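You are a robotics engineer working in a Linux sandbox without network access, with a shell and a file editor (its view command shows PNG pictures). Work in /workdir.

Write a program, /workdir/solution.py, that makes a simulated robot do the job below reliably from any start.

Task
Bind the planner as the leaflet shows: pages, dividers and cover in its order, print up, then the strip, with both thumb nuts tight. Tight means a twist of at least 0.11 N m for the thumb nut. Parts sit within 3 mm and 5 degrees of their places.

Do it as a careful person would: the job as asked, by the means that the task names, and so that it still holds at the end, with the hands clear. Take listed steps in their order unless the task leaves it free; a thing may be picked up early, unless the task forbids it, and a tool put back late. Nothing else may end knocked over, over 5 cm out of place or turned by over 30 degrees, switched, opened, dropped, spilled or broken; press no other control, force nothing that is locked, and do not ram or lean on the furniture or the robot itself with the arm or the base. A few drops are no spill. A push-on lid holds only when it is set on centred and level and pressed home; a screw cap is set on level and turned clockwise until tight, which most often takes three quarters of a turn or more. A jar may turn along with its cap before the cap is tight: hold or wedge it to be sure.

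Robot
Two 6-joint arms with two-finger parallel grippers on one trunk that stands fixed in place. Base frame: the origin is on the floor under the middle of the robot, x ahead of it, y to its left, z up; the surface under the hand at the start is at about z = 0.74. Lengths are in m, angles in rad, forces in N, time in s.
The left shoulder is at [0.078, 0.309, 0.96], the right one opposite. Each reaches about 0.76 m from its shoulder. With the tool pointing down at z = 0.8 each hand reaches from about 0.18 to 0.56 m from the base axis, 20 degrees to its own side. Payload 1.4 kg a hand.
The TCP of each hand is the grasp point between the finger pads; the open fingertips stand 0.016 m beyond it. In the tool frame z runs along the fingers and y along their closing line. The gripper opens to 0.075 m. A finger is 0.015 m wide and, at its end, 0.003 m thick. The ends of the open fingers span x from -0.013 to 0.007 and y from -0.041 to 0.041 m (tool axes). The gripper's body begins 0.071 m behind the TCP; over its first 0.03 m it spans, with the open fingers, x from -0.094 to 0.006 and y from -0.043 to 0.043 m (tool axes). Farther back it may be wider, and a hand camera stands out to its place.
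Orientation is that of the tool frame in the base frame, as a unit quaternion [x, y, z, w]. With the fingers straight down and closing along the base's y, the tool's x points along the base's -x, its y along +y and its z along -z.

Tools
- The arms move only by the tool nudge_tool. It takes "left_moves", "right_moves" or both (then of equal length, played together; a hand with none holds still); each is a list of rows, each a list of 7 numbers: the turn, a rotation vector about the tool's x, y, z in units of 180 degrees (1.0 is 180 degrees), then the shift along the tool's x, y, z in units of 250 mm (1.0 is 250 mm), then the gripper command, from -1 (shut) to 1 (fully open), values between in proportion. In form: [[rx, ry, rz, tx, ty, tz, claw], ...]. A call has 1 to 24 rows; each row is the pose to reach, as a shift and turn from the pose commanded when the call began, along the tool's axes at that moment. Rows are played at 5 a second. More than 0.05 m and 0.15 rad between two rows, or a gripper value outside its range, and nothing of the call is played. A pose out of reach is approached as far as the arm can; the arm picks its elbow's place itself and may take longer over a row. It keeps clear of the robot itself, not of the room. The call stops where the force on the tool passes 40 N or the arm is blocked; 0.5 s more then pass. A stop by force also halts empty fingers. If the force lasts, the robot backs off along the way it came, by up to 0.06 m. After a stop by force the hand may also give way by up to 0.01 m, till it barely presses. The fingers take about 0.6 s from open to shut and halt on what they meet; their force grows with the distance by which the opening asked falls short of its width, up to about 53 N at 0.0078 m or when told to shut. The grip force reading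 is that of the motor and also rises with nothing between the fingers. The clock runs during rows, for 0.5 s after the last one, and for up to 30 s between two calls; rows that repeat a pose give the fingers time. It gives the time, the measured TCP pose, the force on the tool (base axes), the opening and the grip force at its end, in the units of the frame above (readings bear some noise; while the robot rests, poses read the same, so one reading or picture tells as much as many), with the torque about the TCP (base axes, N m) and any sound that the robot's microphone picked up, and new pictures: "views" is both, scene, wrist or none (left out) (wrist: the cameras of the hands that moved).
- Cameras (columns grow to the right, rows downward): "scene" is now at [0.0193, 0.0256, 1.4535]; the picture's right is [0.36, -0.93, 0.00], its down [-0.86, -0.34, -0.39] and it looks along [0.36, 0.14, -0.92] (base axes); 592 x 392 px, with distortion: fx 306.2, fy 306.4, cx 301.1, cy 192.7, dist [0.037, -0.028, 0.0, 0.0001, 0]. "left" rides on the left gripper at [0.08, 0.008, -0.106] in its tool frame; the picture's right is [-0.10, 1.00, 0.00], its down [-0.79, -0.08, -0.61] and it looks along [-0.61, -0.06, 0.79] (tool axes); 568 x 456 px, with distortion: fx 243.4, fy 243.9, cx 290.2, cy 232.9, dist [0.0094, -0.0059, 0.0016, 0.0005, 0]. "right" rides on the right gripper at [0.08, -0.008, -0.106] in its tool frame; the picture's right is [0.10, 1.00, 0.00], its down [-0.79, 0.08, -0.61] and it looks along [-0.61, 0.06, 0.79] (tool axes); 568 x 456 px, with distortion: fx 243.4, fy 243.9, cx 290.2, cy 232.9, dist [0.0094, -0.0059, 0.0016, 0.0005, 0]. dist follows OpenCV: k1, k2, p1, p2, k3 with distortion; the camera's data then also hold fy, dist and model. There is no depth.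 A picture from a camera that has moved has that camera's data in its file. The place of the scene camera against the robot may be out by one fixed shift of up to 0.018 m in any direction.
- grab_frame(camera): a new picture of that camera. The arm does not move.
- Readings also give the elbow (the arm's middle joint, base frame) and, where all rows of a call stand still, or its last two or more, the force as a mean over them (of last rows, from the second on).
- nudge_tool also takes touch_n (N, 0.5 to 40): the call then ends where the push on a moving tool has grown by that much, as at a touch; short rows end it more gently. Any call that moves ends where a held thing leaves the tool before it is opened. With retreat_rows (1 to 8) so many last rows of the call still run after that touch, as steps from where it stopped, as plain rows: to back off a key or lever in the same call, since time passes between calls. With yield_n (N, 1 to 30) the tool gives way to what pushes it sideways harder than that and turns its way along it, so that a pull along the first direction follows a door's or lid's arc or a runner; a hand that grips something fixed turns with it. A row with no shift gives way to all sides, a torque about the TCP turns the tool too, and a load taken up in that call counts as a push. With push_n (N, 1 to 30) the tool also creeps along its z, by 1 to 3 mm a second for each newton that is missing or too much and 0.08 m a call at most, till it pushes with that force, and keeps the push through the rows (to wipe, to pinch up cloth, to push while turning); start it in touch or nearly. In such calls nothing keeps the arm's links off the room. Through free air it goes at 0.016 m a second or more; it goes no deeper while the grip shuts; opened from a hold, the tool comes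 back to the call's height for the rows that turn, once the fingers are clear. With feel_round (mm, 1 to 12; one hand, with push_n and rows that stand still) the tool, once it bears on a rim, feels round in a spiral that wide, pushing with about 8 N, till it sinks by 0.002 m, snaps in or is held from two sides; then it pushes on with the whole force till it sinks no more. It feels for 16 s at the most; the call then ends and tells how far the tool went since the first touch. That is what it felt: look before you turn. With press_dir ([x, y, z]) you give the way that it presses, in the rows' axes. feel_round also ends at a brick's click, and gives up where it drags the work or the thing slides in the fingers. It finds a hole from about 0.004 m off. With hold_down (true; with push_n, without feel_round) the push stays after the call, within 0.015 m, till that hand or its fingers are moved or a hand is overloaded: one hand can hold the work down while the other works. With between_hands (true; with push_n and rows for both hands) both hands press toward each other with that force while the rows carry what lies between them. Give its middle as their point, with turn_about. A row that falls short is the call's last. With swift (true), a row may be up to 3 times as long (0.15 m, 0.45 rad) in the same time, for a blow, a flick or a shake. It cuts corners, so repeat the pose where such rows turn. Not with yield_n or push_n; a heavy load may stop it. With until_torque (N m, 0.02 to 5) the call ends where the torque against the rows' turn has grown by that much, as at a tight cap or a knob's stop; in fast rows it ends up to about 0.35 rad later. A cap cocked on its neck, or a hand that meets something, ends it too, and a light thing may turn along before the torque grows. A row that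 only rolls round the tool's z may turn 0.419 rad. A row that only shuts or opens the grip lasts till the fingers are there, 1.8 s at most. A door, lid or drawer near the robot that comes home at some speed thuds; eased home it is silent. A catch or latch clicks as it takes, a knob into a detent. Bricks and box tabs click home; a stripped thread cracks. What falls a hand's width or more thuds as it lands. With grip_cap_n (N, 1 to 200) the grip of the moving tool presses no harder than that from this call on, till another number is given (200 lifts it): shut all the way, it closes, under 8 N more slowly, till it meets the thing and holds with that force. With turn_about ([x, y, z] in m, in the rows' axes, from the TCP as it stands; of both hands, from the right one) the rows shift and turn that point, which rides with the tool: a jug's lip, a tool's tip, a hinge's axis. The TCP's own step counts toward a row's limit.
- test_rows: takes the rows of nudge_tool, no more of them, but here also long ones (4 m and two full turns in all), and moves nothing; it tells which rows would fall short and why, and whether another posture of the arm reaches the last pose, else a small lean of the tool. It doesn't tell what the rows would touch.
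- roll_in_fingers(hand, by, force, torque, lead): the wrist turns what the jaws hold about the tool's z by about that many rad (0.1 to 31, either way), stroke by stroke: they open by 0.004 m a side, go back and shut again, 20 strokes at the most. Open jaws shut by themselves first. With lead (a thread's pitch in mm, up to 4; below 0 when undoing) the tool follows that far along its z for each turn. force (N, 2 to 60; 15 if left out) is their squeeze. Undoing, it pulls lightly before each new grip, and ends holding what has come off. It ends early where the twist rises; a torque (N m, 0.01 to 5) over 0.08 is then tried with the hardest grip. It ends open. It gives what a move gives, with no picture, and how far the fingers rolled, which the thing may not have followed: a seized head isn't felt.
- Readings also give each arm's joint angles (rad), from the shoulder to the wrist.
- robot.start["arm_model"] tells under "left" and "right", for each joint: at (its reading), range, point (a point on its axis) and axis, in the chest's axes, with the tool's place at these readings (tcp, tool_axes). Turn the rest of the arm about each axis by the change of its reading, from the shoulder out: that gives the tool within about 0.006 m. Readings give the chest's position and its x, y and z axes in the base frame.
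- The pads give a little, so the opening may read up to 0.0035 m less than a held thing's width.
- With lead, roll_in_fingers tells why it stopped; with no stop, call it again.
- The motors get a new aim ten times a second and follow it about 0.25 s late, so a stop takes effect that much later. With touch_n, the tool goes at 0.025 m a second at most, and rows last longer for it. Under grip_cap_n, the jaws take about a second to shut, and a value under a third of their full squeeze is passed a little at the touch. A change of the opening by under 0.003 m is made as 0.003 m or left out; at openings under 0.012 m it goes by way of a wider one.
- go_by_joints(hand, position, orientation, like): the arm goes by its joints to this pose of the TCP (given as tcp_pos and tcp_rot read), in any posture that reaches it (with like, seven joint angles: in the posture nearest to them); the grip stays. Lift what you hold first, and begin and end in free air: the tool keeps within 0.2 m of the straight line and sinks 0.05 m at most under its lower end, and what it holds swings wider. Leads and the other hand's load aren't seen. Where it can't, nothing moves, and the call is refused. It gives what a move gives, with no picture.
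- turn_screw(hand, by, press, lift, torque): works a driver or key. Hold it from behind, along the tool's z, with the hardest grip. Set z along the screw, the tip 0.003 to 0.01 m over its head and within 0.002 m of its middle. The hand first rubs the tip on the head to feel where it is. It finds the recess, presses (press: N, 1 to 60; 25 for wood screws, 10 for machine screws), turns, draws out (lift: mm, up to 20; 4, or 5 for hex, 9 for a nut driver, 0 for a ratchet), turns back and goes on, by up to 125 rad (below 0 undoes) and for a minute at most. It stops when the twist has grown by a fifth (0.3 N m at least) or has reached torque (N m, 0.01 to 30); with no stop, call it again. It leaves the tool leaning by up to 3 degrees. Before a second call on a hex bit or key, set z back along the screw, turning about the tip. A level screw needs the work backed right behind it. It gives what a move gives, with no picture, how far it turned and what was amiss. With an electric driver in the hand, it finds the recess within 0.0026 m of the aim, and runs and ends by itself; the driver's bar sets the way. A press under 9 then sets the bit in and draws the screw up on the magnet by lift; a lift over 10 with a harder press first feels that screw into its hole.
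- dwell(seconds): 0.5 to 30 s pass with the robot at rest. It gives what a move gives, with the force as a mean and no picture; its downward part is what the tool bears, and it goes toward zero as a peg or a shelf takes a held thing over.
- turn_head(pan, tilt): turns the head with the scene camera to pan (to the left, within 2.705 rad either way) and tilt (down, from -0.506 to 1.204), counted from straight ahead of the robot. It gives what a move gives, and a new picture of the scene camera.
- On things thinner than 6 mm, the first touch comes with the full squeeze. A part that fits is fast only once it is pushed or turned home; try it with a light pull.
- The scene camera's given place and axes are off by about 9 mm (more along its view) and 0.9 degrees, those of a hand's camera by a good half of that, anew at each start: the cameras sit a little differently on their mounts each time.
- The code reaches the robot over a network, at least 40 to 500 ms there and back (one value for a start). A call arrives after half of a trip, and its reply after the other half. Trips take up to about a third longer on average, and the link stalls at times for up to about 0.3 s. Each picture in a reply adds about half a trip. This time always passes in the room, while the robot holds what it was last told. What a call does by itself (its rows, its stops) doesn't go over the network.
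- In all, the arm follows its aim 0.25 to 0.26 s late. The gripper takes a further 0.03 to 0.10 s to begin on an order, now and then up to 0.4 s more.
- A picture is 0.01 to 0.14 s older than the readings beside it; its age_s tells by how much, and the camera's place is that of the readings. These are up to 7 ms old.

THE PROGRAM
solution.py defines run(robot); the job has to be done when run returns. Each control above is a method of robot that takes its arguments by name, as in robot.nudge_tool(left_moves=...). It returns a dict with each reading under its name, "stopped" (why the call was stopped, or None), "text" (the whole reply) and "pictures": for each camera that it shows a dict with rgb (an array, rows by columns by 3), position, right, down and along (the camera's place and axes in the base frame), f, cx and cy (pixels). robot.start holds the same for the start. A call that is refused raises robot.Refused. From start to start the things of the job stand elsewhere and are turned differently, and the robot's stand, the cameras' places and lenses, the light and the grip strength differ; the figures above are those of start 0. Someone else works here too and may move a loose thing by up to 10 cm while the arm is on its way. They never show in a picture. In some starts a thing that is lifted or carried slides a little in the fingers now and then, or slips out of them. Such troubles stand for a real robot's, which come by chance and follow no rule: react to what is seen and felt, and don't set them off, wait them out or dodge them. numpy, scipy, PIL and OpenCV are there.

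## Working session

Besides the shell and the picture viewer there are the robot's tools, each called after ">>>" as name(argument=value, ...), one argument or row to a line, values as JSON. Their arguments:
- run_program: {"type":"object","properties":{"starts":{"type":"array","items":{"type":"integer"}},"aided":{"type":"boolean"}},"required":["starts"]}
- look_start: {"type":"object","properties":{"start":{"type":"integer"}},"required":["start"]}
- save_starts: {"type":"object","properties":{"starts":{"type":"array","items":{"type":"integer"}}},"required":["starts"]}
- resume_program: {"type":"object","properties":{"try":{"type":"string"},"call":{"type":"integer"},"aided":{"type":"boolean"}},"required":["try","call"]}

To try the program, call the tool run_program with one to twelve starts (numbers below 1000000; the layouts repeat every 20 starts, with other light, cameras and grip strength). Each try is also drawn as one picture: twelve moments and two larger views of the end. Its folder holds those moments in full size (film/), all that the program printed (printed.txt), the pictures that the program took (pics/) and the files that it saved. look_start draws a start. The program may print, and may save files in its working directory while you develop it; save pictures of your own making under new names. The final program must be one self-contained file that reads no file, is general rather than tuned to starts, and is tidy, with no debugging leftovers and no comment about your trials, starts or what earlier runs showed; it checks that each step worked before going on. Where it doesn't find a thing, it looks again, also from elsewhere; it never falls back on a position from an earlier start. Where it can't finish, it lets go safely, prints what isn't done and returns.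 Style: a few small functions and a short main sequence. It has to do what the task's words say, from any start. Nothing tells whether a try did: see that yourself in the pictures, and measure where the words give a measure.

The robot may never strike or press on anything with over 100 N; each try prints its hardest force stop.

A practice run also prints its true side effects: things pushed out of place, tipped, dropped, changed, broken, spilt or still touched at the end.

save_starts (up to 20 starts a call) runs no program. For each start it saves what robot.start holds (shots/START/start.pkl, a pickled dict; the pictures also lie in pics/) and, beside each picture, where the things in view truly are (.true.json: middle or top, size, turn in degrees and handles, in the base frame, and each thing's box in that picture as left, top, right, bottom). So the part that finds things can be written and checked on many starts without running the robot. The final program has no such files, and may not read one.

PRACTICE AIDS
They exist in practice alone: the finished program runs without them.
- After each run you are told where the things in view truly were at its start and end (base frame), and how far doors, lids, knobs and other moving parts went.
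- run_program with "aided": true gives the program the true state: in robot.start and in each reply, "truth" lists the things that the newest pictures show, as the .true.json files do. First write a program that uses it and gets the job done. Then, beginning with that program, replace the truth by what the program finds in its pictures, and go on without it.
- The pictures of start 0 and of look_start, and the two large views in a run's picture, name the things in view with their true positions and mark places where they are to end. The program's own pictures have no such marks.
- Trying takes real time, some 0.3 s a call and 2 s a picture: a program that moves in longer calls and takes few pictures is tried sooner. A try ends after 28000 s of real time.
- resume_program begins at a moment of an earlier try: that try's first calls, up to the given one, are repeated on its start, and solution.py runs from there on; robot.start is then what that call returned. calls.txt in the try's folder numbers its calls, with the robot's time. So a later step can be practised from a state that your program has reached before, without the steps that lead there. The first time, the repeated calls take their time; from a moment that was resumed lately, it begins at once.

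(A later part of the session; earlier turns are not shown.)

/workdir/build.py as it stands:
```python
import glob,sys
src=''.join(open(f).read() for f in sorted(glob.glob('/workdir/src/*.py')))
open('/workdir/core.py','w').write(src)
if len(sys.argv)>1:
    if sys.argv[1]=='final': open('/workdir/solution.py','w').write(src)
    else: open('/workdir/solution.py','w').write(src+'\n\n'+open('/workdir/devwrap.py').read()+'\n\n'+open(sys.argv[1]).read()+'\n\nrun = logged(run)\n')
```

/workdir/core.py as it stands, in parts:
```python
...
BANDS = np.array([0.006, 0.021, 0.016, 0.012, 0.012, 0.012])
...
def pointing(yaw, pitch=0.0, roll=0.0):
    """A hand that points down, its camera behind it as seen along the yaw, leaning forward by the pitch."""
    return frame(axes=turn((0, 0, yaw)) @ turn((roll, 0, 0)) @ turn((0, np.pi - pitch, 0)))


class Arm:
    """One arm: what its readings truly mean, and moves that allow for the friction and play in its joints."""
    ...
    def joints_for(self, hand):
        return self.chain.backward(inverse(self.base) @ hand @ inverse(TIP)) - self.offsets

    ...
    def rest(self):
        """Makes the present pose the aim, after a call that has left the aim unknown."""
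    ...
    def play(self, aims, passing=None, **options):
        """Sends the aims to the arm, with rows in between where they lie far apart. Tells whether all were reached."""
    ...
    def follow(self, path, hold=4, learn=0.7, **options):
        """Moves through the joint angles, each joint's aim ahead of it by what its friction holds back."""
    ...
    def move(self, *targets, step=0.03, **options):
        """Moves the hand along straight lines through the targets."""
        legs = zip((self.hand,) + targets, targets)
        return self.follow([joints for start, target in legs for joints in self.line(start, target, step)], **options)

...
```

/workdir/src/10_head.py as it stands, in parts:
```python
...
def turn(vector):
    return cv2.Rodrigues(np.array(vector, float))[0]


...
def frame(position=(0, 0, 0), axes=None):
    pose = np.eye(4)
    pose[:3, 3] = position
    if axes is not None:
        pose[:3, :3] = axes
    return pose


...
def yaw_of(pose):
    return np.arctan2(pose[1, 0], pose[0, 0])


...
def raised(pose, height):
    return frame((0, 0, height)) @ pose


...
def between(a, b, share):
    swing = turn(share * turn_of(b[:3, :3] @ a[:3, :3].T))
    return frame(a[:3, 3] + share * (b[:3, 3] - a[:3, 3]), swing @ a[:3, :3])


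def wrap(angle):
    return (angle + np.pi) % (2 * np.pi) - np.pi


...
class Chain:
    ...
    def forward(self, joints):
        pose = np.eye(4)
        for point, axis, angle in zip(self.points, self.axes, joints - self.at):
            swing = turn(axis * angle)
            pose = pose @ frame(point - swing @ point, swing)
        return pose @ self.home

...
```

>>> run_program(
  starts=[14,11],
  aided=true,
)

```text
start 14: the program ran to its end; ended at 370 s after 208 calls; force stops 0; side effects: none; picture: runs/011_start14/film.png
truly, at the start (base frame, m): planner back cover middle [0.452, 0.223, 0.764], turned -16.0 degrees; green page block middle [0.4, 0.48, 0.756], turned 15.0 degrees; green divider middle [0.384, -0.157, 0.753], turned 1.0 degrees; yellow page block middle [0.423, 0.395, 0.756], turned 15.0 degrees; yellow divider middle [0.379, 0.019, 0.753], turned 1.0 degrees; pink page block middle [0.377, 0.565, 0.756], turned 15.0 degrees; pink divider middle [0.382, -0.069, 0.753], turned 1.0 degrees; planner front cover middle [0.545, 0.52, 0.753], turned -75.0 degrees; binding strip middle [0.53, -0.116, 0.754], turned -89.0 degrees; thumb nut middle [0.52, 0.038, 0.751], turned -151.0 degrees; thumb nut middle [0.565, 0.041, 0.751], turned 17.0 degrees; brown divider tray middle [0.434, -0.068, 0.746], turned -89.0 degrees; grey page tray middle [0.453, 0.495, 0.746], turned -75.0 degrees
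truly, at the end (base frame, m): planner back cover middle [0.451, 0.224, 0.764], turned -15.0 degrees; green page block middle [0.452, 0.224, 0.747], turned -15.0 degrees; green divider middle [0.384, -0.157, 0.753], turned 1.0 degrees; yellow page block middle [0.423, 0.395, 0.756], turned 15.0 degrees; yellow divider middle [0.379, 0.019, 0.753], turned 1.0 degrees; pink divider middle [0.382, -0.069, 0.753], turned 1.0 degrees; planner front cover middle [0.545, 0.52, 0.753], turned -75.0 degrees; binding strip middle [0.53, -0.116, 0.754], turned -89.0 degrees; thumb nut middle [0.52, 0.038, 0.751], turned -151.0 degrees; thumb nut middle [0.565, 0.041, 0.751], turned 17.0 degrees; grey page tray middle [0.453, 0.495, 0.746], turned -75.0 degrees; brown divider tray middle [0.434, -0.068, 0.746], turned -89.0 degrees; planner leaflet middle [0.791, 0.198, 0.873], turned -91.0 degrees
 stack moved [0.2 0.3 0.1 0.5] err [-2.3 -2.5 55.7 -2.3 -1.8 55.3]
(0, -2) 3 q 0.97 0.88 stack moved [-0.3  0.4 -0.2 -1.7] err [ 0.5 -2.8 56.5  0.5 -3.5 56.7]
(0, -2) 4 q 0.98 0.98 stack moved [ 0.1  0.  -0.2  0.1] err [ 0.6 -2.4 56.   0.6 -2.2 56.2]
  DOWN (0, -2) dz -6.2 slip [ 0.  -0.   0.2  5.3 -3.8  0.2] stack [-0.6  0.6 -1.1  0.8] err [-1.  -2.2 51.2 -1.  -2.3 51.2] F [-0.9, -0.71, 5.3] FAIL
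(3, 0) 0 q 0.97 0.95 stack moved [ 1.5 -0.3  0.9  0.9] err [-3.1 -0.6 54.  -3.1 -1.3 52.4]
(3, 0) 1 q 0.99 0.98 stack moved [-0.5 -0.1 -0.2 -0.1] err [ 5.9  0.1 56.3  5.8  1.  57.5]
(3, 0) 2 q 0.99 0.91 stack moved [0.3 0.  0.1 1.3] err [ 5.3  1.4 56.9  5.3  1.1 57.7]
(3, 0) 3 q 0.98 0.95 stack moved [ 0.3 -0.1  0.   1. ] err [ 0.4 -1.6 55.4  0.4 -1.  54.6]
(3, 0) 4 q 0.97 0.95 stack moved [-0.6 -0.1  0.5 -1.1] err [ 3.8  1.5 55.6  3.8  1.1 55.5]
(3, 0) 5 q 0.97 0.95 stack moved [ 0.1 -0.   0.2 -1.4] err [ 2.3 -0.7 54.7  2.3 -0.1 54.7]
  DOWN (3, 0) dz -5.1 slip [-0.   0.   0.2  1.7 -5.2  1.1] stack [-0.9  0.2 -1.7 -0.6] err [ 2.6 -1.5 51.3  2.6 -2.  51.2] F [-1.11, -0.81, 4.37] FAIL
(0, 3) 0 q 0.96 0.95 stack moved [ 1.5 -0.   1.1 -0.6] err [-3.6  3.3 55.  -3.6  4.2 53.9]
(0, 3) 1 q 0.97 0.95 stack moved [-0.4  0.1  0.2  1.2] err [ 3.2  2.4 57.1  3.2  1.  57.7]
(0, 3) 2 q 0.98 0.95 stack moved [0.1 0.2 0.2 1.1] err [-1.1  2.5 54.8 -1.1  3.7 54.6]
(0, 3) 3 q 0.97 0.98 stack moved [ 0.   0.1  0.  -0.2] err [ 1.   2.8 56.1  1.   2.2 56.4]
(0, 3) 4 q 0.98 0.97 stack moved [-0.4 -0.5  0.1 -1.3] err [-2.1  3.1 55.  -2.1  4.3 54.3]
(0, 3) 5 q 0.92 0.98 stack moved [ 0.2  0.1 -0.2 -1.4] err [ 3.6  3.7 57.7  3.5  2.1 54.4]
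  DOWN (0, 3) dz -5.0 slip [-0.  -0.   0.1  3.3 -0.1 -1.1] stack [ 0.1 -0.1 -0.4  0.3] err [-0.   3.3 52.1 -0.   3.3 52.4] F [2.71, -0.07, 1.72] FAIL
(0, 0) 0 q 0.97 0.98 stack moved [ 0.1 -0.2  0.2  0.2] err [-1.1 -0.2 56.6 -1.1  0.2 56. ]
(0, 0) 1 q 0.99 0.95 stack moved [-0.4  0.   0.  -0.4] err [-0.8 -0.9 55.2 -0.8 -2.  54.8]
(0, 0) 2 q 0.97 0.95 stack moved [ 0.2  0.5 -0.1 -0.3] err [ 0.3  1.  57.3  0.3  1.  57.5]
(0, 0) 3 q 0.97 0.98 stack moved [-0.1 -0.3  0.3  2.4] err [ 1.7 -0.7 55.8  1.7 -0.8 56.3]
(0, 0) 4 q 0.99 0.95 stack moved [ 0.7  0.1  0.2 -1. ] err [-0.6  1.  55.7 -0.6  2.2 55.7]
(0, 0) 5 q 0.97 0.98 stack moved [-0.4 -0.  -0.2  0.1] err [ 1.4 -0.5 56.8  1.4 -1.5 57. ]
  DOWN (0, 0) dz -7.7 slip [-0.  -0.1  0.5 15.  -6.4 -1.4] stack [-0.5  0.7 -1.1  1.4] err [-2.2 -0.6 51.  -2.2 -0.4 51.2] F [-1.73, -0.35, 4.84] FAIL
calls 208 cpu 51

start 11: the program ran to its end; ended at 346 s after 188 calls; force stops 0; side effects: none; picture: runs/011_start11/film.png
truly, at the start (base frame, m): planner back cover middle [0.331, 0.141, 0.764], turned -26.0 degrees; green page block middle [0.314, 0.364, 0.756], turned -3.0 degrees; green divider middle [0.298, -0.263, 0.753], turned 0.0 degrees; yellow page block middle [0.31, 0.276, 0.756], turned -3.0 degrees; yellow divider middle [0.298, -0.087, 0.753], turned 0.0 degrees; pink page block middle [0.318, 0.451, 0.756], turned -3.0 degrees; pink divider middle [0.298, -0.175, 0.753], turned 0.0 degrees; planner front cover middle [0.463, 0.357, 0.753], turned -93.0 degrees; binding strip middle [0.445, -0.225, 0.754], turned -90.0 degrees; thumb nut middle [0.261, -0.335, 0.747], turned -69.0 degrees; thumb nut middle [0.403, -0.148, 0.751], turned 12.0 degrees; grey page tray middle [0.369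, 0.361, 0.746], turned -93.0 degrees; brown divider tray middle [0.35, -0.175, 0.746], turned -90.0 degrees
truly, at the end (base frame, m): planner back cover middle [0.334, 0.14, 0.764], turned -25.0 degrees; green page block middle [0.335, 0.14, 0.747], turned -25.0 degrees; green divider middle [0.298, -0.263, 0.753], turned 0.0 degrees; yellow page block middle [0.31, 0.276, 0.756], turned -3.0 degrees; yellow divider middle [0.298, -0.087, 0.753], turned 0.0 degrees; pink page block middle [0.318, 0.451, 0.756], turned -3.0 degrees; pink divider middle [0.298, -0.175, 0.753], turned 0.0 degrees; planner front cover middle [0.463, 0.357, 0.753], turned -93.0 degrees; binding strip middle [0.445, -0.225, 0.754], turned -90.0 degrees; thumb nut middle [0.261, -0.335, 0.747], turned -69.0 degrees; thumb nut middle [0.403, -0.148, 0.751], turned 12.0 degrees; grey page tray middle [0.369, 0.361, 0.746], turned -93.0 degrees; brown divider tray middle [0.35, -0.175, 0.746], turned -90.0 degrees; planner leaflet middle [0.683, 0.165, 0.873], turned -84.0 degrees
8 43.5 -0.5  0.7 43.6] F [0.15, 0.49, 0.69] OK
(0, -2) 0 q 0.97 0.95 stack moved [ 1.8  0.1 -0.1 -3.1] err [-3.5 -1.9 54.  -3.5 -1.4 53.2]
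(0, -2) 1 q 0.98 0.98 stack moved [-0.  -0.6 -0.2 -0. ] err [ 1.3 -1.  57.9  1.3 -1.4 58.7]
(0, -2) 2 q 0.97 1.00 stack moved [ 0.3  0.   0.  -0.8] err [-1.1 -4.  54.1 -1.1 -3.7 53.3]
(0, -2) 3 q 0.97 1.00 stack moved [-0.3 -0.4 -0.1  1.8] err [ 1.2 -0.8 58.   1.2 -0.9 58.2]
(0, -2) 4 q 0.97 0.97 stack moved [ 0.   0.5  0.3 -2. ] err [-1.1 -2.8 54.6 -1.2 -2.3 54. ]
(0, -2) 5 q 0.98 0.97 stack moved [-0.5 -0.2 -0.2 -0.3] err [ 0.7 -1.8 56.6  0.7 -2.5 57. ]
  DOWN (0, -2) dz -6.8 slip [-0.1 -0.   0.7 18.5 -1.3  0.6] stack [-0.2 -0.4 -0.6  1.8] err [ 0.7 -1.7 51.3  0.7 -2.1 51.8] F [-1.01, -0.66, 7.45] FAIL
(3, 0) 0 q 0.97 0.97 stack moved [1.1 1.1 0.6 2.5] err [ 0.6 -0.7 54.1  0.6 -0.9 53.4]
(3, 0) 1 q 0.97 0.98 stack moved [-0.  -0.4 -0.1  0.3] err [ 4.8  0.7 57.9  4.8  0.2 58. ]
(3, 0) 2 q 0.97 0.95 stack moved [-0.4 -0.2  0.1 -2.2] err [ 3.8 -0.8 56.5  3.8 -0.8 56.9]
(3, 0) 3 q 0.96 0.97 stack moved [ 0.7  0.1  0.3 -0.2] err [-1.2  0.4 53.6 -1.3  0.6 52.5]
(3, 0) 4 q 0.95 0.98 stack moved [-0.2 -0.  -0.3 -1.5] err [ 5.6  0.2 58.   5.6  0.4 59. ]
(3, 0) 5 q 0.97 0.95 stack moved [ 0.1 -0.1  0.4  0.4] err [ 0.5 -0.7 54.5  0.5 -0.9 53.6]
  DOWN (3, 0) dz -3.8 slip [ -0.    0.    0.2  -0.9 -10.9   1.3] stack [-0.5  0.6 -1.   1.3] err [ 2.5 -0.2 51.3  2.5 -0.  51.9] F [-1.41, 0.44, 6.93] FAIL
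(0, 3) 0 q 0.99 0.97 stack moved [ 0.5 -0.   0.6 -0.5] err [-2.1  2.7 53.2 -2.1  2.8 52.8]
(0, 3) 1 q 0.99 0.98 stack moved [ 0.4 -0.4 -0.1 -0.1] err [ 1.8  4.2 58.4  1.8  3.9 58.9]
(0, 3) 2 q 0.97 0.97 stack moved [-0.2  0.3  0.3  0.4] err [-0.6  3.4 54.3 -0.6  3.7 54.2]
(0, 3) 3 q 0.97 0.97 stack moved [ 0.4 -0.  -0.2  2.1] err [ 0.2  2.5 57.4  0.2  2.1 57.7]
(0, 3) 4 q 0.94 0.95 stack moved [-0.1 -0.4  0.2  1.3] err [ 2.7  2.9 55.8  2.7  2.5 56.7]
(0, 3) 5 q 0.97 0.97 stack moved [-0.2  0.1 -0.2 -2.6] err [-3.1  2.2 55.6 -3.1  3.1 54.8]
  DOWN (0, 3) dz -5.1 slip [ -0.1   0.1   0.9  13.8 -23.8   7.6] stack [-0.6  0.  -0.6 -2. ] err [-3.4  2.1 51.3 -3.4  3.1 52. ] F [-2.42, 0.05, 8.09] FAIL
(0, 0) 0 q 0.98 0.95 stack moved [ 1.  -0.4  0.7  0.5] err [-2.  -0.2 53.8 -2.  -0.5 53.3]
(0, 0) 1 q 0.99 0.95 stack moved [ 0.1  0.4 -0.2  0.6] err [ 0.5 -0.1 58.1  0.5  0.2 58.5]
  DOWN (0, 0) dz -14.7 slip [ 0.   0.  -0.1  0.3 -0.3 -0.3] stack [-0.5  0.   0.4  1.5] err [-0.8  0.8 43.1 -0.8  0.6 42.8] F [-0.33, -0.36, 1.09] OK
calls 188 cpu 46
```

```bash
cd /workdir && cat runs/011_start14/printed.txt
```

```text
cal 10 [  0.      -5.9764  25.3943  21.2221  18.4725 -34.4759] [13.4698  2.0821  0.4133]
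flip 0
  sight back 0.94 [-0.1  6.5  0.5 -3.4  4.  -2.7]
  sight back 0.98 [-0.3  0.1 -0.3 -2.2  3.3  0.9]
  sight green page block 0.98 [-1.7 -0.1 -0.   0.5  0.1 -5.4]
vs truth [ 1.9  6.9 -0.   0.   0.   5.8]
  sight green page block 0.98 [-0.4  0.1  0.2  2.6 -0.7 -0.4]
  sight green page block 0.99 [-0.1  0.6  0.2 -0.4 -1.3  3. ]
grasp err [-0.  -1.3  0.2  3.6  0.7  6. ]
opening 0.0554 6.9
held 0.9507042253521126 [0.5 0.2 1.4 5.7 2.8 9.4]
(0, 0) 0 q 0.98 0.95 stack moved [ 0.1 -0.2  0.3  2.5] err [-2.2 -0.  55.5 -2.3 -1.  55. ]
(0, 0) 1 q 0.98 0.95 stack moved [ 0.2  0.  -0.1 -1.1] err [ 1.3  0.1 57.4  1.3  0.8 57.8]
(0, 0) 2 q 0.99 0.93 stack moved [-0.4  0.1  0.1 -0.5] err [-0.6 -1.1 54.9 -0.6 -2.2 54.8]
(0, 0) 3 q 0.99 0.93 stack moved [ 0.4  0.5  0.6 -0.6] err [-0.9 -0.5 55.2 -0.9 -0.  55.1]
(0, 0) 4 q 0.97 0.95 stack moved [-0.1 -0.3 -0.1  0.6] err [ 1.5 -0.1 56.3  1.5 -0.8 56.8]
(0, 0) 5 q 0.98 0.95 stack moved [ 0.1 -0.1 -0.2  0.9] err [-2.2  0.6 55.9 -2.2  1.7 54.8]
  DOWN (0, 0) dz -9.4 slip [ 0.1  0.  -0.1  0.7 -0.5 -0.4] stack [-0.1 -0.3 -0.2  0.1] err [ 0.3  0.1 46.1  0.3 -0.4 46.1] F [0.24, 0.48, 1.05] OK
(1, 0) 0 q 0.99 0.98 stack moved [-0.1  0.2 -0.3 -1.9] err [-0.2 -0.1 56.9 -0.2  0.9 56.8]
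(1, 0) 1 q 0.98 0.93 stack moved [ 0.4 -0.1  0.4 -0.4] err [ 1.3  0.7 56.4  1.3 -0.2 56.6]
(1, 0) 2 q 0.97 0.93 stack moved [-0.1  0.3  0.2 -1. ] err [ 2.1 -0.7 55.4  2.1  0.2 55.6]
(1, 0) 3 q 0.98 0.95 stack moved [ 0.2  0.  -0.1  1.7] err [-1.1 -0.4 55.  -1.1 -1.4 54.3]
(1, 0) 4 q 0.97 0.98 stack moved [-0.  -0.3  0.2  1.2] err [ 2.7  0.2 56.9  2.7  0.5 57.2]
(1, 0) 5 q 0.99 0.98 stack moved [-0.3  0.1  0.2 -0.7] err [ 0.7  1.3 55.9  0.7  0.9 55.8]
  DOWN (1, 0) dz -9.7 slip [ 0.1 -0.  -0.1  1.1 -0.3 -0.3] stack [ 0.4 -0.4 -0.4 -0.2] err [-0.  -0.6 46.4 -0.  -0.7 46.1] F [0.36, 0.34, 0.89] OK
(-1, 0) 0 q 0.96 0.98 stack moved [ 0.4 -0.9 -0.1  2.8] err [-1.9  2.5 55.9 -1.9  1.8 55.7]
(-1, 0) 1 q 0.98 0.95 stack moved [-0.1  0.   0.1  1.2] err [-1.1 -0.2 56.  -1.1  0.2 56.1]
  DOWN (-1, 0) dz -9.8 slip [ -0.   -0.    0.2   0.6 -11.7  -0.7] stack [ 0.2 -0.1 -0.1 -1.6] err [-1.2  0.9 46.1 -1.2  0.7 47.2] F [0.31, 0.03, 1.0] OK
(0, 1) 0 q 0.98 0.97 stack moved [0.2 1.8 0.1 2.6] err [-2.  -2.5 55.2 -2.  -1.5 54.9]
(0, 1) 1 q 0.98 0.98 stack moved [ 0.1 -0.5  0.1 -0.8] err [-0.2  2.3 56.2 -0.2  1.8 56.3]
(0, 1) 2 q 0.99 0.95 stack moved [ 0.2 -0.2 -0.   1.3] err [-0.   0.1 56.1 -0.   0.9 56.2]
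(0, 1) 3 q 0.98 0.93 stack moved [-0.3 -0.2 -0.  -2.1] err [ 0.3  2.8 56.4  0.3  2.3 56.4]
(0, 1) 4 q 0.98 0.95 stack moved [-0.4 -0.1  0.3  0.6] err [-1.4 -0.6 53.5 -1.4 -0.1 53.1]
(0, 1) 5 q 0.98 0.93 stack moved [ 0.7  0.4 -0.1 -0.8] err [ 0.9  2.6 56.6  0.9  1.8 56.6]
  DOWN (0, 1) dz -6.5 slip [ 0.   0.   0.1 -1.4 -9.8 -0.1] stack [-0.7 -0.5 -0.8 -0.1] err [ 0.9  1.1 50.4  0.9  1.7 51.2] F [-0.83, -0.23, 4.55] FAIL
(0, -1) 0 q 0.97 0.95 stack moved [0.8 0.6 0.6 1. ] err [-0.9  0.2 56.2 -0.9 -0.6 56.2]
(0, -1) 1 q 0.98 1.00 stack moved [-0.2 -0.2  0.3 -0.2] err [ 0.7 -2.  55.5  0.7 -1.5 55.6]
(0, -1) 2 q 0.96 0.97 stack moved [ 0.4  0.5  0.6 -0.5] err [-1.2 -1.  55.7 -1.2 -1.3 55. ]
(0, -1) 3 q 0.98 0.93 stack moved [-0.5 -0.6 -0.2  0.3] err [-0.8 -1.8 55.8 -0.8 -1.5 55.6]
(0, -1) 4 q 0.98 0.95 stack moved [ 0.4  0.2 -0.2 -0.6] err [ 0.3  0.5 56.5  0.3 -0.1 56.8]
(0, -1) 5 q 0.98 0.95 stack moved [-0.2 -0.2 -0.2  2.3] err [ 1.5 -2.1 56.5  1.4 -1.7 57. ]
  DOWN (0, -1) dz -10.5 slip [ 0.  -0.  -0.  -0.6 -0.2 -0.3] stack [ 0.3  0.1 -0.   0.4] err [-0.7 -0.3 46.4 -0.7 -1.  46.2] F [0.17, 0.04, 0.98] OK
(2, 0) 0 q 0.97 1.00 stack moved [ 0.2  0.4 -0.2 -1.1] err [ 0.8 -2.3 56.4  0.8 -1.8 56.2]
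(2, 0) 1 q 0.97 0.95 stack moved [-0.2 -0.1  0.6 -2.4] err [ 2.8  1.4 55.8  2.8  0.8 56.1]
(2, 0) 2 q 0.98 0.95 stack moved [ 0.2 -0.8 -0.1 -0.4] err [ 2.8 -0.  55.7  2.8  1.3 56. ]
(2, 0) 3 q 0.97 0.93 stack moved [0.  0.1 0.1 1.2] err [ 0.4 -0.3 55.   0.4 -1.1 54.6]
(2, 0) 4 q 0.99 0.98 stack moved [0.2 0.3 0.3 0.3] err [ 4.9  1.1 58.   4.9  2.3 58.7]
(2, 0) 5 q 0.97 0.95 stack moved [-0.3 -0.1 -0.6 -0.2] err [ 3.3  0.1 56.7  3.3 -0.3 57. ]
  DOWN (2, 0) dz -6.7 slip [-0.   0.   0.1  3.7 -3.  -0. ] stack [-0.6  0.2 -0.8  2.3] err [ 1.2 -1.7 50.9  1.2 -2.  50.9] F [-0.11, 0.43, 7.49] FAIL
(-2, 0) 0 q 0.95 0.92 stack moved [ 0.6  0.8  0.2 -1.8] err [-2.8  0.1 53.7 -2.8 -1.5 52.1]
(-2, 0) 1 q 0.97 0.92 stack moved [ 0.5 -0.3  0.4  0.2] err [-4.3 -0.  53.6 -4.3  0.7 53.9]
(-2, 0) 2 q 0.97 0.93 stack moved [ 0.2 -0.2  0.2  1.7] err [-1.8  0.  55.6 -1.8 -0.4 56.2]
  DOWN (-2, 0) dz -10.6 slip [ 0.1  0.  -0.1 -1.3 -2.3 -0.3] stack [-1.3  0.4  0.2  3.6] err [-1.3  0.6 44.9 -1.3  0.7 44.9] F [-0.56, -0.44, 1.16] OK
(0, 2) 0 q 0.97 0.95 stack moved [-0.3  0.3 -0.1  3.6] err [-1.   1.5 55.4 -1.   0.5 54.6]
(0, 2) 1 q 0.98 1.00 stack moved [0.  0.3 0.1 1.2] err [-0.7  1.9 56.5 -0.7  2.6 56.1]
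(0, 2) 2 q 0.97 0.95 stack moved [ 0.1 -0.5  0.2 -0.5] err [ 0.7  1.8 56.   0.7  1.1 56.1]
(0, 2) 3 q 0.97 0.93 stack moved [ 0.1  0.3 -0.2  1.8] err [ 0.7  2.8 56.   0.7  3.1 56.4]
(0, 2) 4 q 0.96 0.98 stack moved [-0.2 -0.1  0.1 -0.9] err [ 1.8  1.6 57.2  1.8  0.9 57.5]
(0, 2) 5 q 0.97 0.97 stack moved [-0.2  0.3  0.1  0.7] err [-1.8  2.  54.5 -1.8  3.  54.1]
  DOWN (0, 2) dz -4.3 slip [-0.  -0.   0.1  1.2  0.5  0.8] stack [-0.   0.1 -1.1  1. ] err [-1.1  1.9 51.1 -1.1  1.9 51.3] F [-0.53, -0.51, 4.91] FAIL
(0, -2) 0 q 0.99 0.95 stack moved [ 0.5 -0.7  0.6 -1.6] err [-1.2 -0.7 57.1 -1.2  0.1 56.9]
(0, -2) 1 q 0.97 0.98 stack moved [-0.1 -0.1  0.3 -0.4] err [ 3.3 -1.3 57.   3.3 -1.7 57.5]
(0, -2) 2 q 0.98 0.93 stack moved [0.2 0.3 0.1 0.5] err [-2.3 -2.5 55.7 -2.3 -1.8 55.3]
(0, -2) 3 q 0.97 0.88 stack moved [-0.3  0.4 -0.2 -1.7] err [ 0.5 -2.8 56.5  0.5 -3.5 56.7]
(0, -2) 4 q 0.98 0.98 stack moved [ 0.1  0.  -0.2  0.1] err [ 0.6 -2.4 56.   0.6 -2.2 56.2]
  DOWN (0, -2) dz -6.2 slip [ 0.  -0.   0.2  5.3 -3.8  0.2] stack [-0.6  0.6 -1.1  0.8] err [-1.  -2.2 51.2 -1.  -2.3 51.2] F [-0.9, -0.71, 5.3] FAIL
(3, 0) 0 q 0.97 0.95 stack moved [ 1.5 -0.3  0.9  0.9] err [-3.1 -0.6 54.  -3.1 -1.3 52.4]
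(3, 0) 1 q 0.99 0.98 stack moved [-0.5 -0.1 -0.2 -0.1] err [ 5.9  0.1 56.3  5.8  1.  57.5]
(3, 0) 2 q 0.99 0.91 stack moved [0.3 0.  0.1 1.3] err [ 5.3  1.4 56.9  5.3  1.1 57.7]
(3, 0) 3 q 0.98 0.95 stack moved [ 0.3 -0.1  0.   1. ] err [ 0.4 -1.6 55.4  0.4 -1.  54.6]
(3, 0) 4 q 0.97 0.95 stack moved [-0.6 -0.1  0.5 -1.1] err [ 3.8  1.5 55.6  3.8  1.1 55.5]
(3, 0) 5 q 0.97 0.95 stack moved [ 0.1 -0.   0.2 -1.4] err [ 2.3 -0.7 54.7  2.3 -0.1 54.7]
  DOWN (3, 0) dz -5.1 slip [-0.   0.   0.2  1.7 -5.2  1.1] stack [-0.9  0.2 -1.7 -0.6] err [ 2.6 -1.5 51.3  2.6 -2.  51.2] F [-1.11, -0.81, 4.37] FAIL
(0, 3) 0 q 0.96 0.95 stack moved [ 1.5 -0.   1.1 -0.6] err [-3.6  3.3 55.  -3.6  4.2 53.9]
(0, 3) 1 q 0.97 0.95 stack moved [-0.4  0.1  0.2  1.2] err [ 3.2  2.4 57.1  3.2  1.  57.7]
(0, 3) 2 q 0.98 0.95 stack moved [0.1 0.2 0.2 1.1] err [-1.1  2.5 54.8 -1.1  3.7 54.6]
(0, 3) 3 q 0.97 0.98 stack moved [ 0.   0.1  0.  -0.2] err [ 1.   2.8 56.1  1.   2.2 56.4]
(0, 3) 4 q 0.98 0.97 stack moved [-0.4 -0.5  0.1 -1.3] err [-2.1  3.1 55.  -2.1  4.3 54.3]
(0, 3) 5 q 0.92 0.98 stack moved [ 0.2  0.1 -0.2 -1.4] err [ 3.6  3.7 57.7  3.5  2.1 54.4]
  DOWN (0, 3) dz -5.0 slip [-0.  -0.   0.1  3.3 -0.1 -1.1] stack [ 0.1 -0.1 -0.4  0.3] err [-0.   3.3 52.1 -0.   3.3 52.4] F [2.71, -0.07, 1.72] FAIL
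(0, 0) 0 q 0.97 0.98 stack moved [ 0.1 -0.2  0.2  0.2] err [-1.1 -0.2 56.6 -1.1  0.2 56. ]
(0, 0) 1 q 0.99 0.95 stack moved [-0.4  0.   0.  -0.4] err [-0.8 -0.9 55.2 -0.8 -2.  54.8]
(0, 0) 2 q 0.97 0.95 stack moved [ 0.2  0.5 -0.1 -0.3] err [ 0.3  1.  57.3  0.3  1.  57.5]
(0, 0) 3 q 0.97 0.98 stack moved [-0.1 -0.3  0.3  2.4] err [ 1.7 -0.7 55.8  1.7 -0.8 56.3]
(0, 0) 4 q 0.99 0.95 stack moved [ 0.7  0.1  0.2 -1. ] err [-0.6  1.  55.7 -0.6  2.2 55.7]
(0, 0) 5 q 0.97 0.98 stack moved [-0.4 -0.  -0.2  0.1] err [ 1.4 -0.5 56.8  1.4 -1.5 57. ]
  DOWN (0, 0) dz -7.7 slip [-0.  -0.1  0.5 15.  -6.4 -1.4] stack [-0.5  0.7 -1.1  1.4] err [-2.2 -0.6 51.  -2.2 -0.4 51.2] F [-1.73, -0.35, 4.84] FAIL
calls 208 cpu 51
```

```bash
cd /workdir
cat > e3.py <<'EOF'
def run(robot):
    arm = Arm(robot, 'left'); arm.rest()
    T = frame((.42, .22, .80)) @ pointing(-.2, .26)
    arm.move(raised(T, .05))
    q0 = arm.joints_for(T)
    for sign, inc in ((1, .001), (-1, .001), (1, .002), (-1, .004)):
        h = sign * np.array([1, 1, -1, 1, 1, 1.])
        arm.sag[:] = 0
        arm.follow([q0 - h * k for k in (.06, .04, .025, .02, .017, .015)], learn=0)
        a = q0 - h * .015 + BANDS * h
        print('sign', sign, inc, np.round((arm.joints - (q0 - h * .015)) * h * 1000, 1))
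        rows = []
        for k in range(24):
            last = arm.joints
            a = a + h * inc
            arm.play([arm.chain.forward(a)] * 3)
            rows.append((arm.joints - last) * h * 1000)
        for j in range(6):
            print(j, ' '.join('%4.1f' % r[j] for r in rows), 'lag %.1f' % (((a - arm.joints) * h)[j] * 1000))
EOF
python3 build.py e3.py
```

```text
(no output)
```

>>> run_program(
  starts=[14],
  aided=true,
)

```text
start 14: the program ran to its end; ended at 141 s after 102 calls; force stops 0; side effects: none; picture: runs/012_start14/film.png
truly, at the start (base frame, m): planner back cover middle [0.452, 0.223, 0.764], turned -16.0 degrees; green page block middle [0.4, 0.48, 0.756], turned 15.0 degrees; green divider middle [0.384, -0.157, 0.753], turned 1.0 degrees; yellow page block middle [0.423, 0.395, 0.756], turned 15.0 degrees; yellow divider middle [0.379, 0.019, 0.753], turned 1.0 degrees; pink page block middle [0.377, 0.565, 0.756], turned 15.0 degrees; pink divider middle [0.382, -0.069, 0.753], turned 1.0 degrees; planner front cover middle [0.545, 0.52, 0.753], turned -75.0 degrees; binding strip middle [0.53, -0.116, 0.754], turned -89.0 degrees; thumb nut middle [0.52, 0.038, 0.751], turned -151.0 degrees; thumb nut middle [0.565, 0.041, 0.751], turned 17.0 degrees; brown divider tray middle [0.434, -0.068, 0.746], turned -89.0 degrees; grey page tray middle [0.453, 0.495, 0.746], turned -75.0 degrees
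truly, at the end (base frame, m): planner back cover middle [0.452, 0.223, 0.764], turned -16.0 degrees; green page block middle [0.4, 0.48, 0.756], turned 15.0 degrees; green divider middle [0.384, -0.157, 0.753], turned 1.0 degrees; yellow page block middle [0.423, 0.395, 0.756], turned 15.0 degrees; yellow divider middle [0.379, 0.019, 0.753], turned 1.0 degrees; pink page block middle [0.377, 0.565, 0.756], turned 15.0 degrees; pink divider middle [0.382, -0.069, 0.753], turned 1.0 degrees; planner front cover middle [0.545, 0.52, 0.753], turned -75.0 degrees; binding strip middle [0.53, -0.116, 0.754], turned -89.0 degrees; thumb nut middle [0.52, 0.038, 0.751], turned -151.0 degrees; thumb nut middle [0.565, 0.041, 0.751], turned 17.0 degrees; brown divider tray middle [0.434, -0.068, 0.746], turned -89.0 degrees; grey page tray middle [0.453, 0.495, 0.746], turned -75.0 degrees; planner leaflet middle [0.791, 0.198, 0.873], turned -91.0 degrees
sign -1 0.001 [ 1.7 -6.1 -2.8 -5.7 -0.8  7.2]
0  0.3  1.6  0.2  1.1  1.1 -0.0  0.3  3.3  0.3  0.1  1.1  0.3  0.2  0.3  0.3  0.2  0.6  5.3 -0.0  0.5 -0.0  0.3  0.3  2.1 lag 8.7
1  0.4  4.4  0.4  0.3  0.9 -0.0  0.1  4.3  0.3  0.3  2.5  0.1  0.4  0.1  0.1  1.7 -0.2  2.6 -0.0  0.1  5.7  0.4 -0.0  0.8 lag 25.4
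2  0.6  7.5  0.6  0.5  0.0  0.0  0.1  8.0 -0.0 -0.9  0.2  0.1  0.6  0.1  0.1  2.4 -0.3  3.2  0.0  0.2  9.4  0.6 -0.5  1.3 lag 9.0
3  0.2  6.3  0.2  0.2 -0.9 -0.0  0.0 14.3 -0.3 -1.2 -0.3  0.0  0.2  0.0  0.0  2.6 -0.1  1.9 -0.0  0.1  9.6  0.3 -0.5  0.4 lag 8.5
4 -0.2  8.7  0.0  0.3  0.3 -0.0  0.1  5.3  0.1  0.0  0.0  0.1  0.1  0.1  0.1 -0.2  0.1 11.7 -0.0  0.1 -0.7 -0.2  0.1  0.5 lag 10.3
5 -1.7  6.8  0.2  1.0  1.0 -0.0  0.3  0.7  0.3  0.1  1.1  0.3  0.2  0.3  0.3  0.2  0.6  8.0 -0.0  0.5  0.1 -1.7  0.3  2.0 lag 7.9
sign 1 0.002 [ 0.6  5.  -0.8 -1.8  4.9  5.8]
0  0.0  0.9  4.2  1.6  0.5  3.8  2.8  0.6  4.1  2.1 -0.5  0.5  0.5  4.5  0.3  5.4  2.1  4.2  0.5  0.2  0.6  2.0  4.6  0.7 lag 7.1
1 -0.2  1.0  0.3  3.0  0.6  3.6  3.1  1.3  1.4  1.1  6.6  0.4  0.5 -1.8  2.1  5.0  1.5  3.0  0.3  0.4  4.4  5.4  1.0  1.3 lag 19.0
2  0.2  1.4 -0.1  2.5 -0.1  2.4  2.7  2.2  6.1  1.2  5.0  0.1  0.7 -2.9  3.0  7.0  1.9 -0.5  0.9  0.6  1.4  8.8  0.7  1.1 lag 18.5
3  0.4  2.9 -0.3  2.0 -0.6  0.8  2.0  2.9  7.5  0.2  8.4 -0.3  0.3 -0.4  2.8  4.9  0.4 -0.8  0.6  0.2  1.3  8.2  2.4 -0.2 lag 16.2
4  0.0  6.7  1.1  1.7  0.1  0.5  4.4 -0.3  7.5  0.5 -1.4  0.1  0.1  4.5 -0.2  7.7  0.8  4.2  0.1  0.0  1.5  4.3  4.5  0.1 lag 6.5
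5  0.0  6.0  4.1 -2.5  0.5  1.8  2.2 -1.3  9.1  2.0 -0.0  0.5  0.5 -0.0  0.4 10.5  4.0 -0.3  0.5  0.2  0.5  5.8  2.2  0.6 lag 6.9
sign -1 0.004 [-1.2  0.4  5.2 -1.9  2.   2.1]
0  2.7  4.9  0.5  6.2  2.6  7.0  0.8  4.0  5.8  5.3  1.3  6.8  3.6  5.6  3.3  1.0  8.1  1.3  1.5  8.5 -0.0  2.6  9.9  0.5 lag 9.2
1  0.2  2.3  7.0  8.3  1.0 -0.7  7.4 -0.4  6.9  8.8  0.2  7.2  0.5  1.4  8.4 -0.1  2.9  6.5  1.2 10.5  0.3  0.6  6.3  8.2 lag 21.7
2  0.8  3.3  7.5  9.5  0.6 -1.9  7.2 -0.6  5.1 13.4 -0.2  6.7  0.4  2.7  7.5 -0.2 -0.3  8.9 -2.5 11.3  0.5  1.7  6.4 11.1 lag 7.8
3  0.7  4.5  6.2 12.0 -0.1 -0.5  5.6 -0.1  4.6 13.0 -0.4  7.9 -0.0  5.6  7.0 -0.0 -0.7 10.3 -3.8  8.7  0.2  2.9 10.2  8.9 lag 7.2
4  0.6 11.3 -2.6  6.3  2.6  7.2  0.3  3.3  5.2  6.3  0.1  7.7  2.7  5.6  2.3 -0.0 12.8 -0.4  0.5 11.1 -0.0  0.7  8.1  0.7 lag 13.6
5  2.6  7.8  0.8  5.6  2.2  2.1  6.8  5.6  7.3  2.4 -0.8  9.8  1.2  7.0  2.8 -1.0 10.4 -0.9  1.5 12.8 -0.0  2.4  4.4  4.4 lag 8.8
calls 102 cpu 1
```

```bash
cd /workdir && cat runs/012_start14/printed.txt
```

```text
sign 1 0.001 [ 4.1  3.7 -2.6 10.5 10.2  6.8]
0 -0.4  0.2  0.8  0.2 -0.4  0.5  0.2  0.2  0.2  0.1  0.2  0.6  2.0  0.2  1.9  0.3  0.3  2.9  0.2  0.2  0.8  0.4  1.1  0.5 lag 12.6
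1  0.3  0.4  0.3  0.4 -0.9  0.4  0.4  0.4  0.7  8.5  0.4  2.8  1.0  0.2  0.8  0.4 -0.1  1.4  0.4  0.4 -0.8  0.1  4.7  0.4 lag 18.6
2  1.0  0.6  0.9  0.6 -2.1  0.7  0.6  0.6  1.1 12.1  0.6  2.6  6.0  0.7 -0.2  0.6  0.3  0.7  0.6  0.6 -1.3  0.1  2.0  0.1 lag 13.2
3  0.7  0.2  0.6  0.2 -3.4  0.2  0.2  0.2  0.4  4.0  0.2  1.8  7.2  0.6 -1.0  0.2  0.4 -0.6  0.2  0.2 -1.8  0.1  7.6 -0.3 lag 7.3
4 -0.1  0.1  0.2  0.1 -1.8  0.1  0.1  0.1  0.0  4.7  0.1 -0.1  1.7  0.1  0.5 -0.2  0.1  0.7  0.1  0.1  7.1 -0.2  1.1  0.1 lag 11.3
5 -0.4  0.2  0.7  0.2 -0.1  0.5  0.2  0.2  0.2  5.5  0.2  0.7 -2.3  0.2  1.9 -1.7  0.3  2.8  0.2  0.2  5.9 -1.6  1.3  0.5 lag 13.5
sign -1 0.001 [ 1.7 -6.1 -2.8 -5.7 -0.8  7.2]
0  0.3  1.6  0.2  1.1  1.1 -0.0  0.3  3.3  0.3  0.1  1.1  0.3  0.2  0.3  0.3  0.2  0.6  5.3 -0.0  0.5 -0.0  0.3  0.3  2.1 lag 8.7
1  0.4  4.4  0.4  0.3  0.9 -0.0  0.1  4.3  0.3  0.3  2.5  0.1  0.4  0.1  0.1  1.7 -0.2  2.6 -0.0  0.1  5.7  0.4 -0.0  0.8 lag 25.4
2  0.6  7.5  0.6  0.5  0.0  0.0  0.1  8.0 -0.0 -0.9  0.2  0.1  0.6  0.1  0.1  2.4 -0.3  3.2  0.0  0.2  9.4  0.6 -0.5  1.3 lag 9.0
3  0.2  6.3  0.2  0.2 -0.9 -0.0  0.0 14.3 -0.3 -1.2 -0.3  0.0  0.2  0.0  0.0  2.6 -0.1  1.9 -0.0  0.1  9.6  0.3 -0.5  0.4 lag 8.5
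4 -0.2  8.7  0.0  0.3  0.3 -0.0  0.1  5.3  0.1  0.0  0.0  0.1  0.1  0.1  0.1 -0.2  0.1 11.7 -0.0  0.1 -0.7 -0.2  0.1  0.5 lag 10.3
5 -1.7  6.8  0.2  1.0  1.0 -0.0  0.3  0.7  0.3  0.1  1.1  0.3  0.2  0.3  0.3  0.2  0.6  8.0 -0.0  0.5  0.1 -1.7  0.3  2.0 lag 7.9
sign 1 0.002 [ 0.6  5.  -0.8 -1.8  4.9  5.8]
0  0.0  0.9  4.2  1.6  0.5  3.8  2.8  0.6  4.1  2.1 -0.5  0.5  0.5  4.5  0.3  5.4  2.1  4.2  0.5  0.2  0.6  2.0  4.6  0.7 lag 7.1
1 -0.2  1.0  0.3  3.0  0.6  3.6  3.1  1.3  1.4  1.1  6.6  0.4  0.5 -1.8  2.1  5.0  1.5  3.0  0.3  0.4  4.4  5.4  1.0  1.3 lag 19.0
2  0.2  1.4 -0.1  2.5 -0.1  2.4  2.7  2.2  6.1  1.2  5.0  0.1  0.7 -2.9  3.0  7.0  1.9 -0.5  0.9  0.6  1.4  8.8  0.7  1.1 lag 18.5
3  0.4  2.9 -0.3  2.0 -0.6  0.8  2.0  2.9  7.5  0.2  8.4 -0.3  0.3 -0.4  2.8  4.9  0.4 -0.8  0.6  0.2  1.3  8.2  2.4 -0.2 lag 16.2
4  0.0  6.7  1.1  1.7  0.1  0.5  4.4 -0.3  7.5  0.5 -1.4  0.1  0.1  4.5 -0.2  7.7  0.8  4.2  0.1  0.0  1.5  4.3  4.5  0.1 lag 6.5
5  0.0  6.0  4.1 -2.5  0.5  1.8  2.2 -1.3  9.1  2.0 -0.0  0.5  0.5 -0.0  0.4 10.5  4.0 -0.3  0.5  0.2  0.5  5.8  2.2  0.6 lag 6.9
sign -1 0.004 [-1.2  0.4  5.2 -1.9  2.   2.1]
0  2.7  4.9  0.5  6.2  2.6  7.0  0.8  4.0  5.8  5.3  1.3  6.8  3.6  5.6  3.3  1.0  8.1  1.3  1.5  8.5 -0.0  2.6  9.9  0.5 lag 9.2
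1  0.2  2.3  7.0  8.3  1.0 -0.7  7.4 -0.4  6.9  8.8  0.2  7.2  0.5  1.4  8.4 -0.1  2.9  6.5  1.2 10.5  0.3  0.6  6.3  8.2 lag 21.7
2  0.8  3.3  7.5  9.5  0.6 -1.9  7.2 -0.6  5.1 13.4 -0.2  6.7  0.4  2.7  7.5 -0.2 -0.3  8.9 -2.5 11.3  0.5  1.7  6.4 11.1 lag 7.8
3  0.7  4.5  6.2 12.0 -0.1 -0.5  5.6 -0.1  4.6 13.0 -0.4  7.9 -0.0  5.6  7.0 -0.0 -0.7 10.3 -3.8  8.7  0.2  2.9 10.2  8.9 lag 7.2
4  0.6 11.3 -2.6  6.3  2.6  7.2  0.3  3.3  5.2  6.3  0.1  7.7  2.7  5.6  2.3 -0.0 12.8 -0.4  0.5 11.1 -0.0  0.7  8.1  0.7 lag 13.6
5  2.6  7.8  0.8  5.6  2.2  2.1  6.8  5.6  7.3  2.4 -0.8  9.8  1.2  7.0  2.8 -1.0 10.4 -0.9  1.5 12.8 -0.0  2.4  4.4  4.4 lag 8.8
calls 102 cpu 1
```

```bash
cd /workdir && cat > e3.py <<'EOF'
def run(robot):
    arm = Arm(robot, 'left'); arm.rest()
    T = frame((.42, .22, .80)) @ pointing(-.2, .26)
    arm.move(raised(T, .05))
    q0 = arm.joints_for(T)
    for sign in (1, -1):
        h = sign * np.array([1, 1, -1, 1, 1, 1.])
        arm.sag[:] = 0
        arm.follow([q0 - h * k for k in (.06, .04, .025, .01, .005, 0)], learn=0)
        q1 = arm.joints
        print('sign', sign, np.round((q0 + BANDS * h - q1) * h * 1000, 1))
        rows = []
        ks = (.5, 0, 0, 0, -.3, -.6, -.6, -.6, 0, .6, .6, 0, -.6, 0)
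        for k in ks:
            arm.play([arm.chain.forward(q1 + BANDS * h * k)] * 3)
            rows.append((arm.joints - q1) * h * 1000)
        print('k', ' '.join('%4.1f' % k for k in ks))
        for j in range(6):
            print(j, ' '.join('%4.1f' % r[j] for r in rows))
    # repeated approach
    for name, offs, shares in (('fast', 1, (1, .5, 0)), ('mid', 1, (1, .75, .5, .25, 0)), ('slow', .6, np.linspace(1, 0, 8)), ('ease', 1, (1, .7, .45, .25, .1, 0)), ('long', 2.5, (1, .8, .6, .4, .25, .12, .05, 0))):
        A = raised(frame((.006 * offs, .006 * offs, 0)) @ T @ frame(axes=turn((.02 * offs, 0, .04 * offs))), .015 * offs)
        E = []
        for k in range(8):
            arm.move(A, hold=1)
            arm.follow([arm.joints_for(between(T, A, s)) for s in shares[1:]], learn=0.5 if k < 2 else 0)
            E.append(np.r_[(arm.hand - T)[:3, 3], wrap(yaw_of(arm.hand) - yaw_of(T))] * 1000)
        E = np.array(E)[2:]
        print(name, 'mean', E.mean(0).round(1), 'sd', E.std(0).round(2), np.round((arm.joints_for(T) - arm.joints_for(A)) * 1000))
EOF
python3 build.py e3.py
```

```text
(no output)
```

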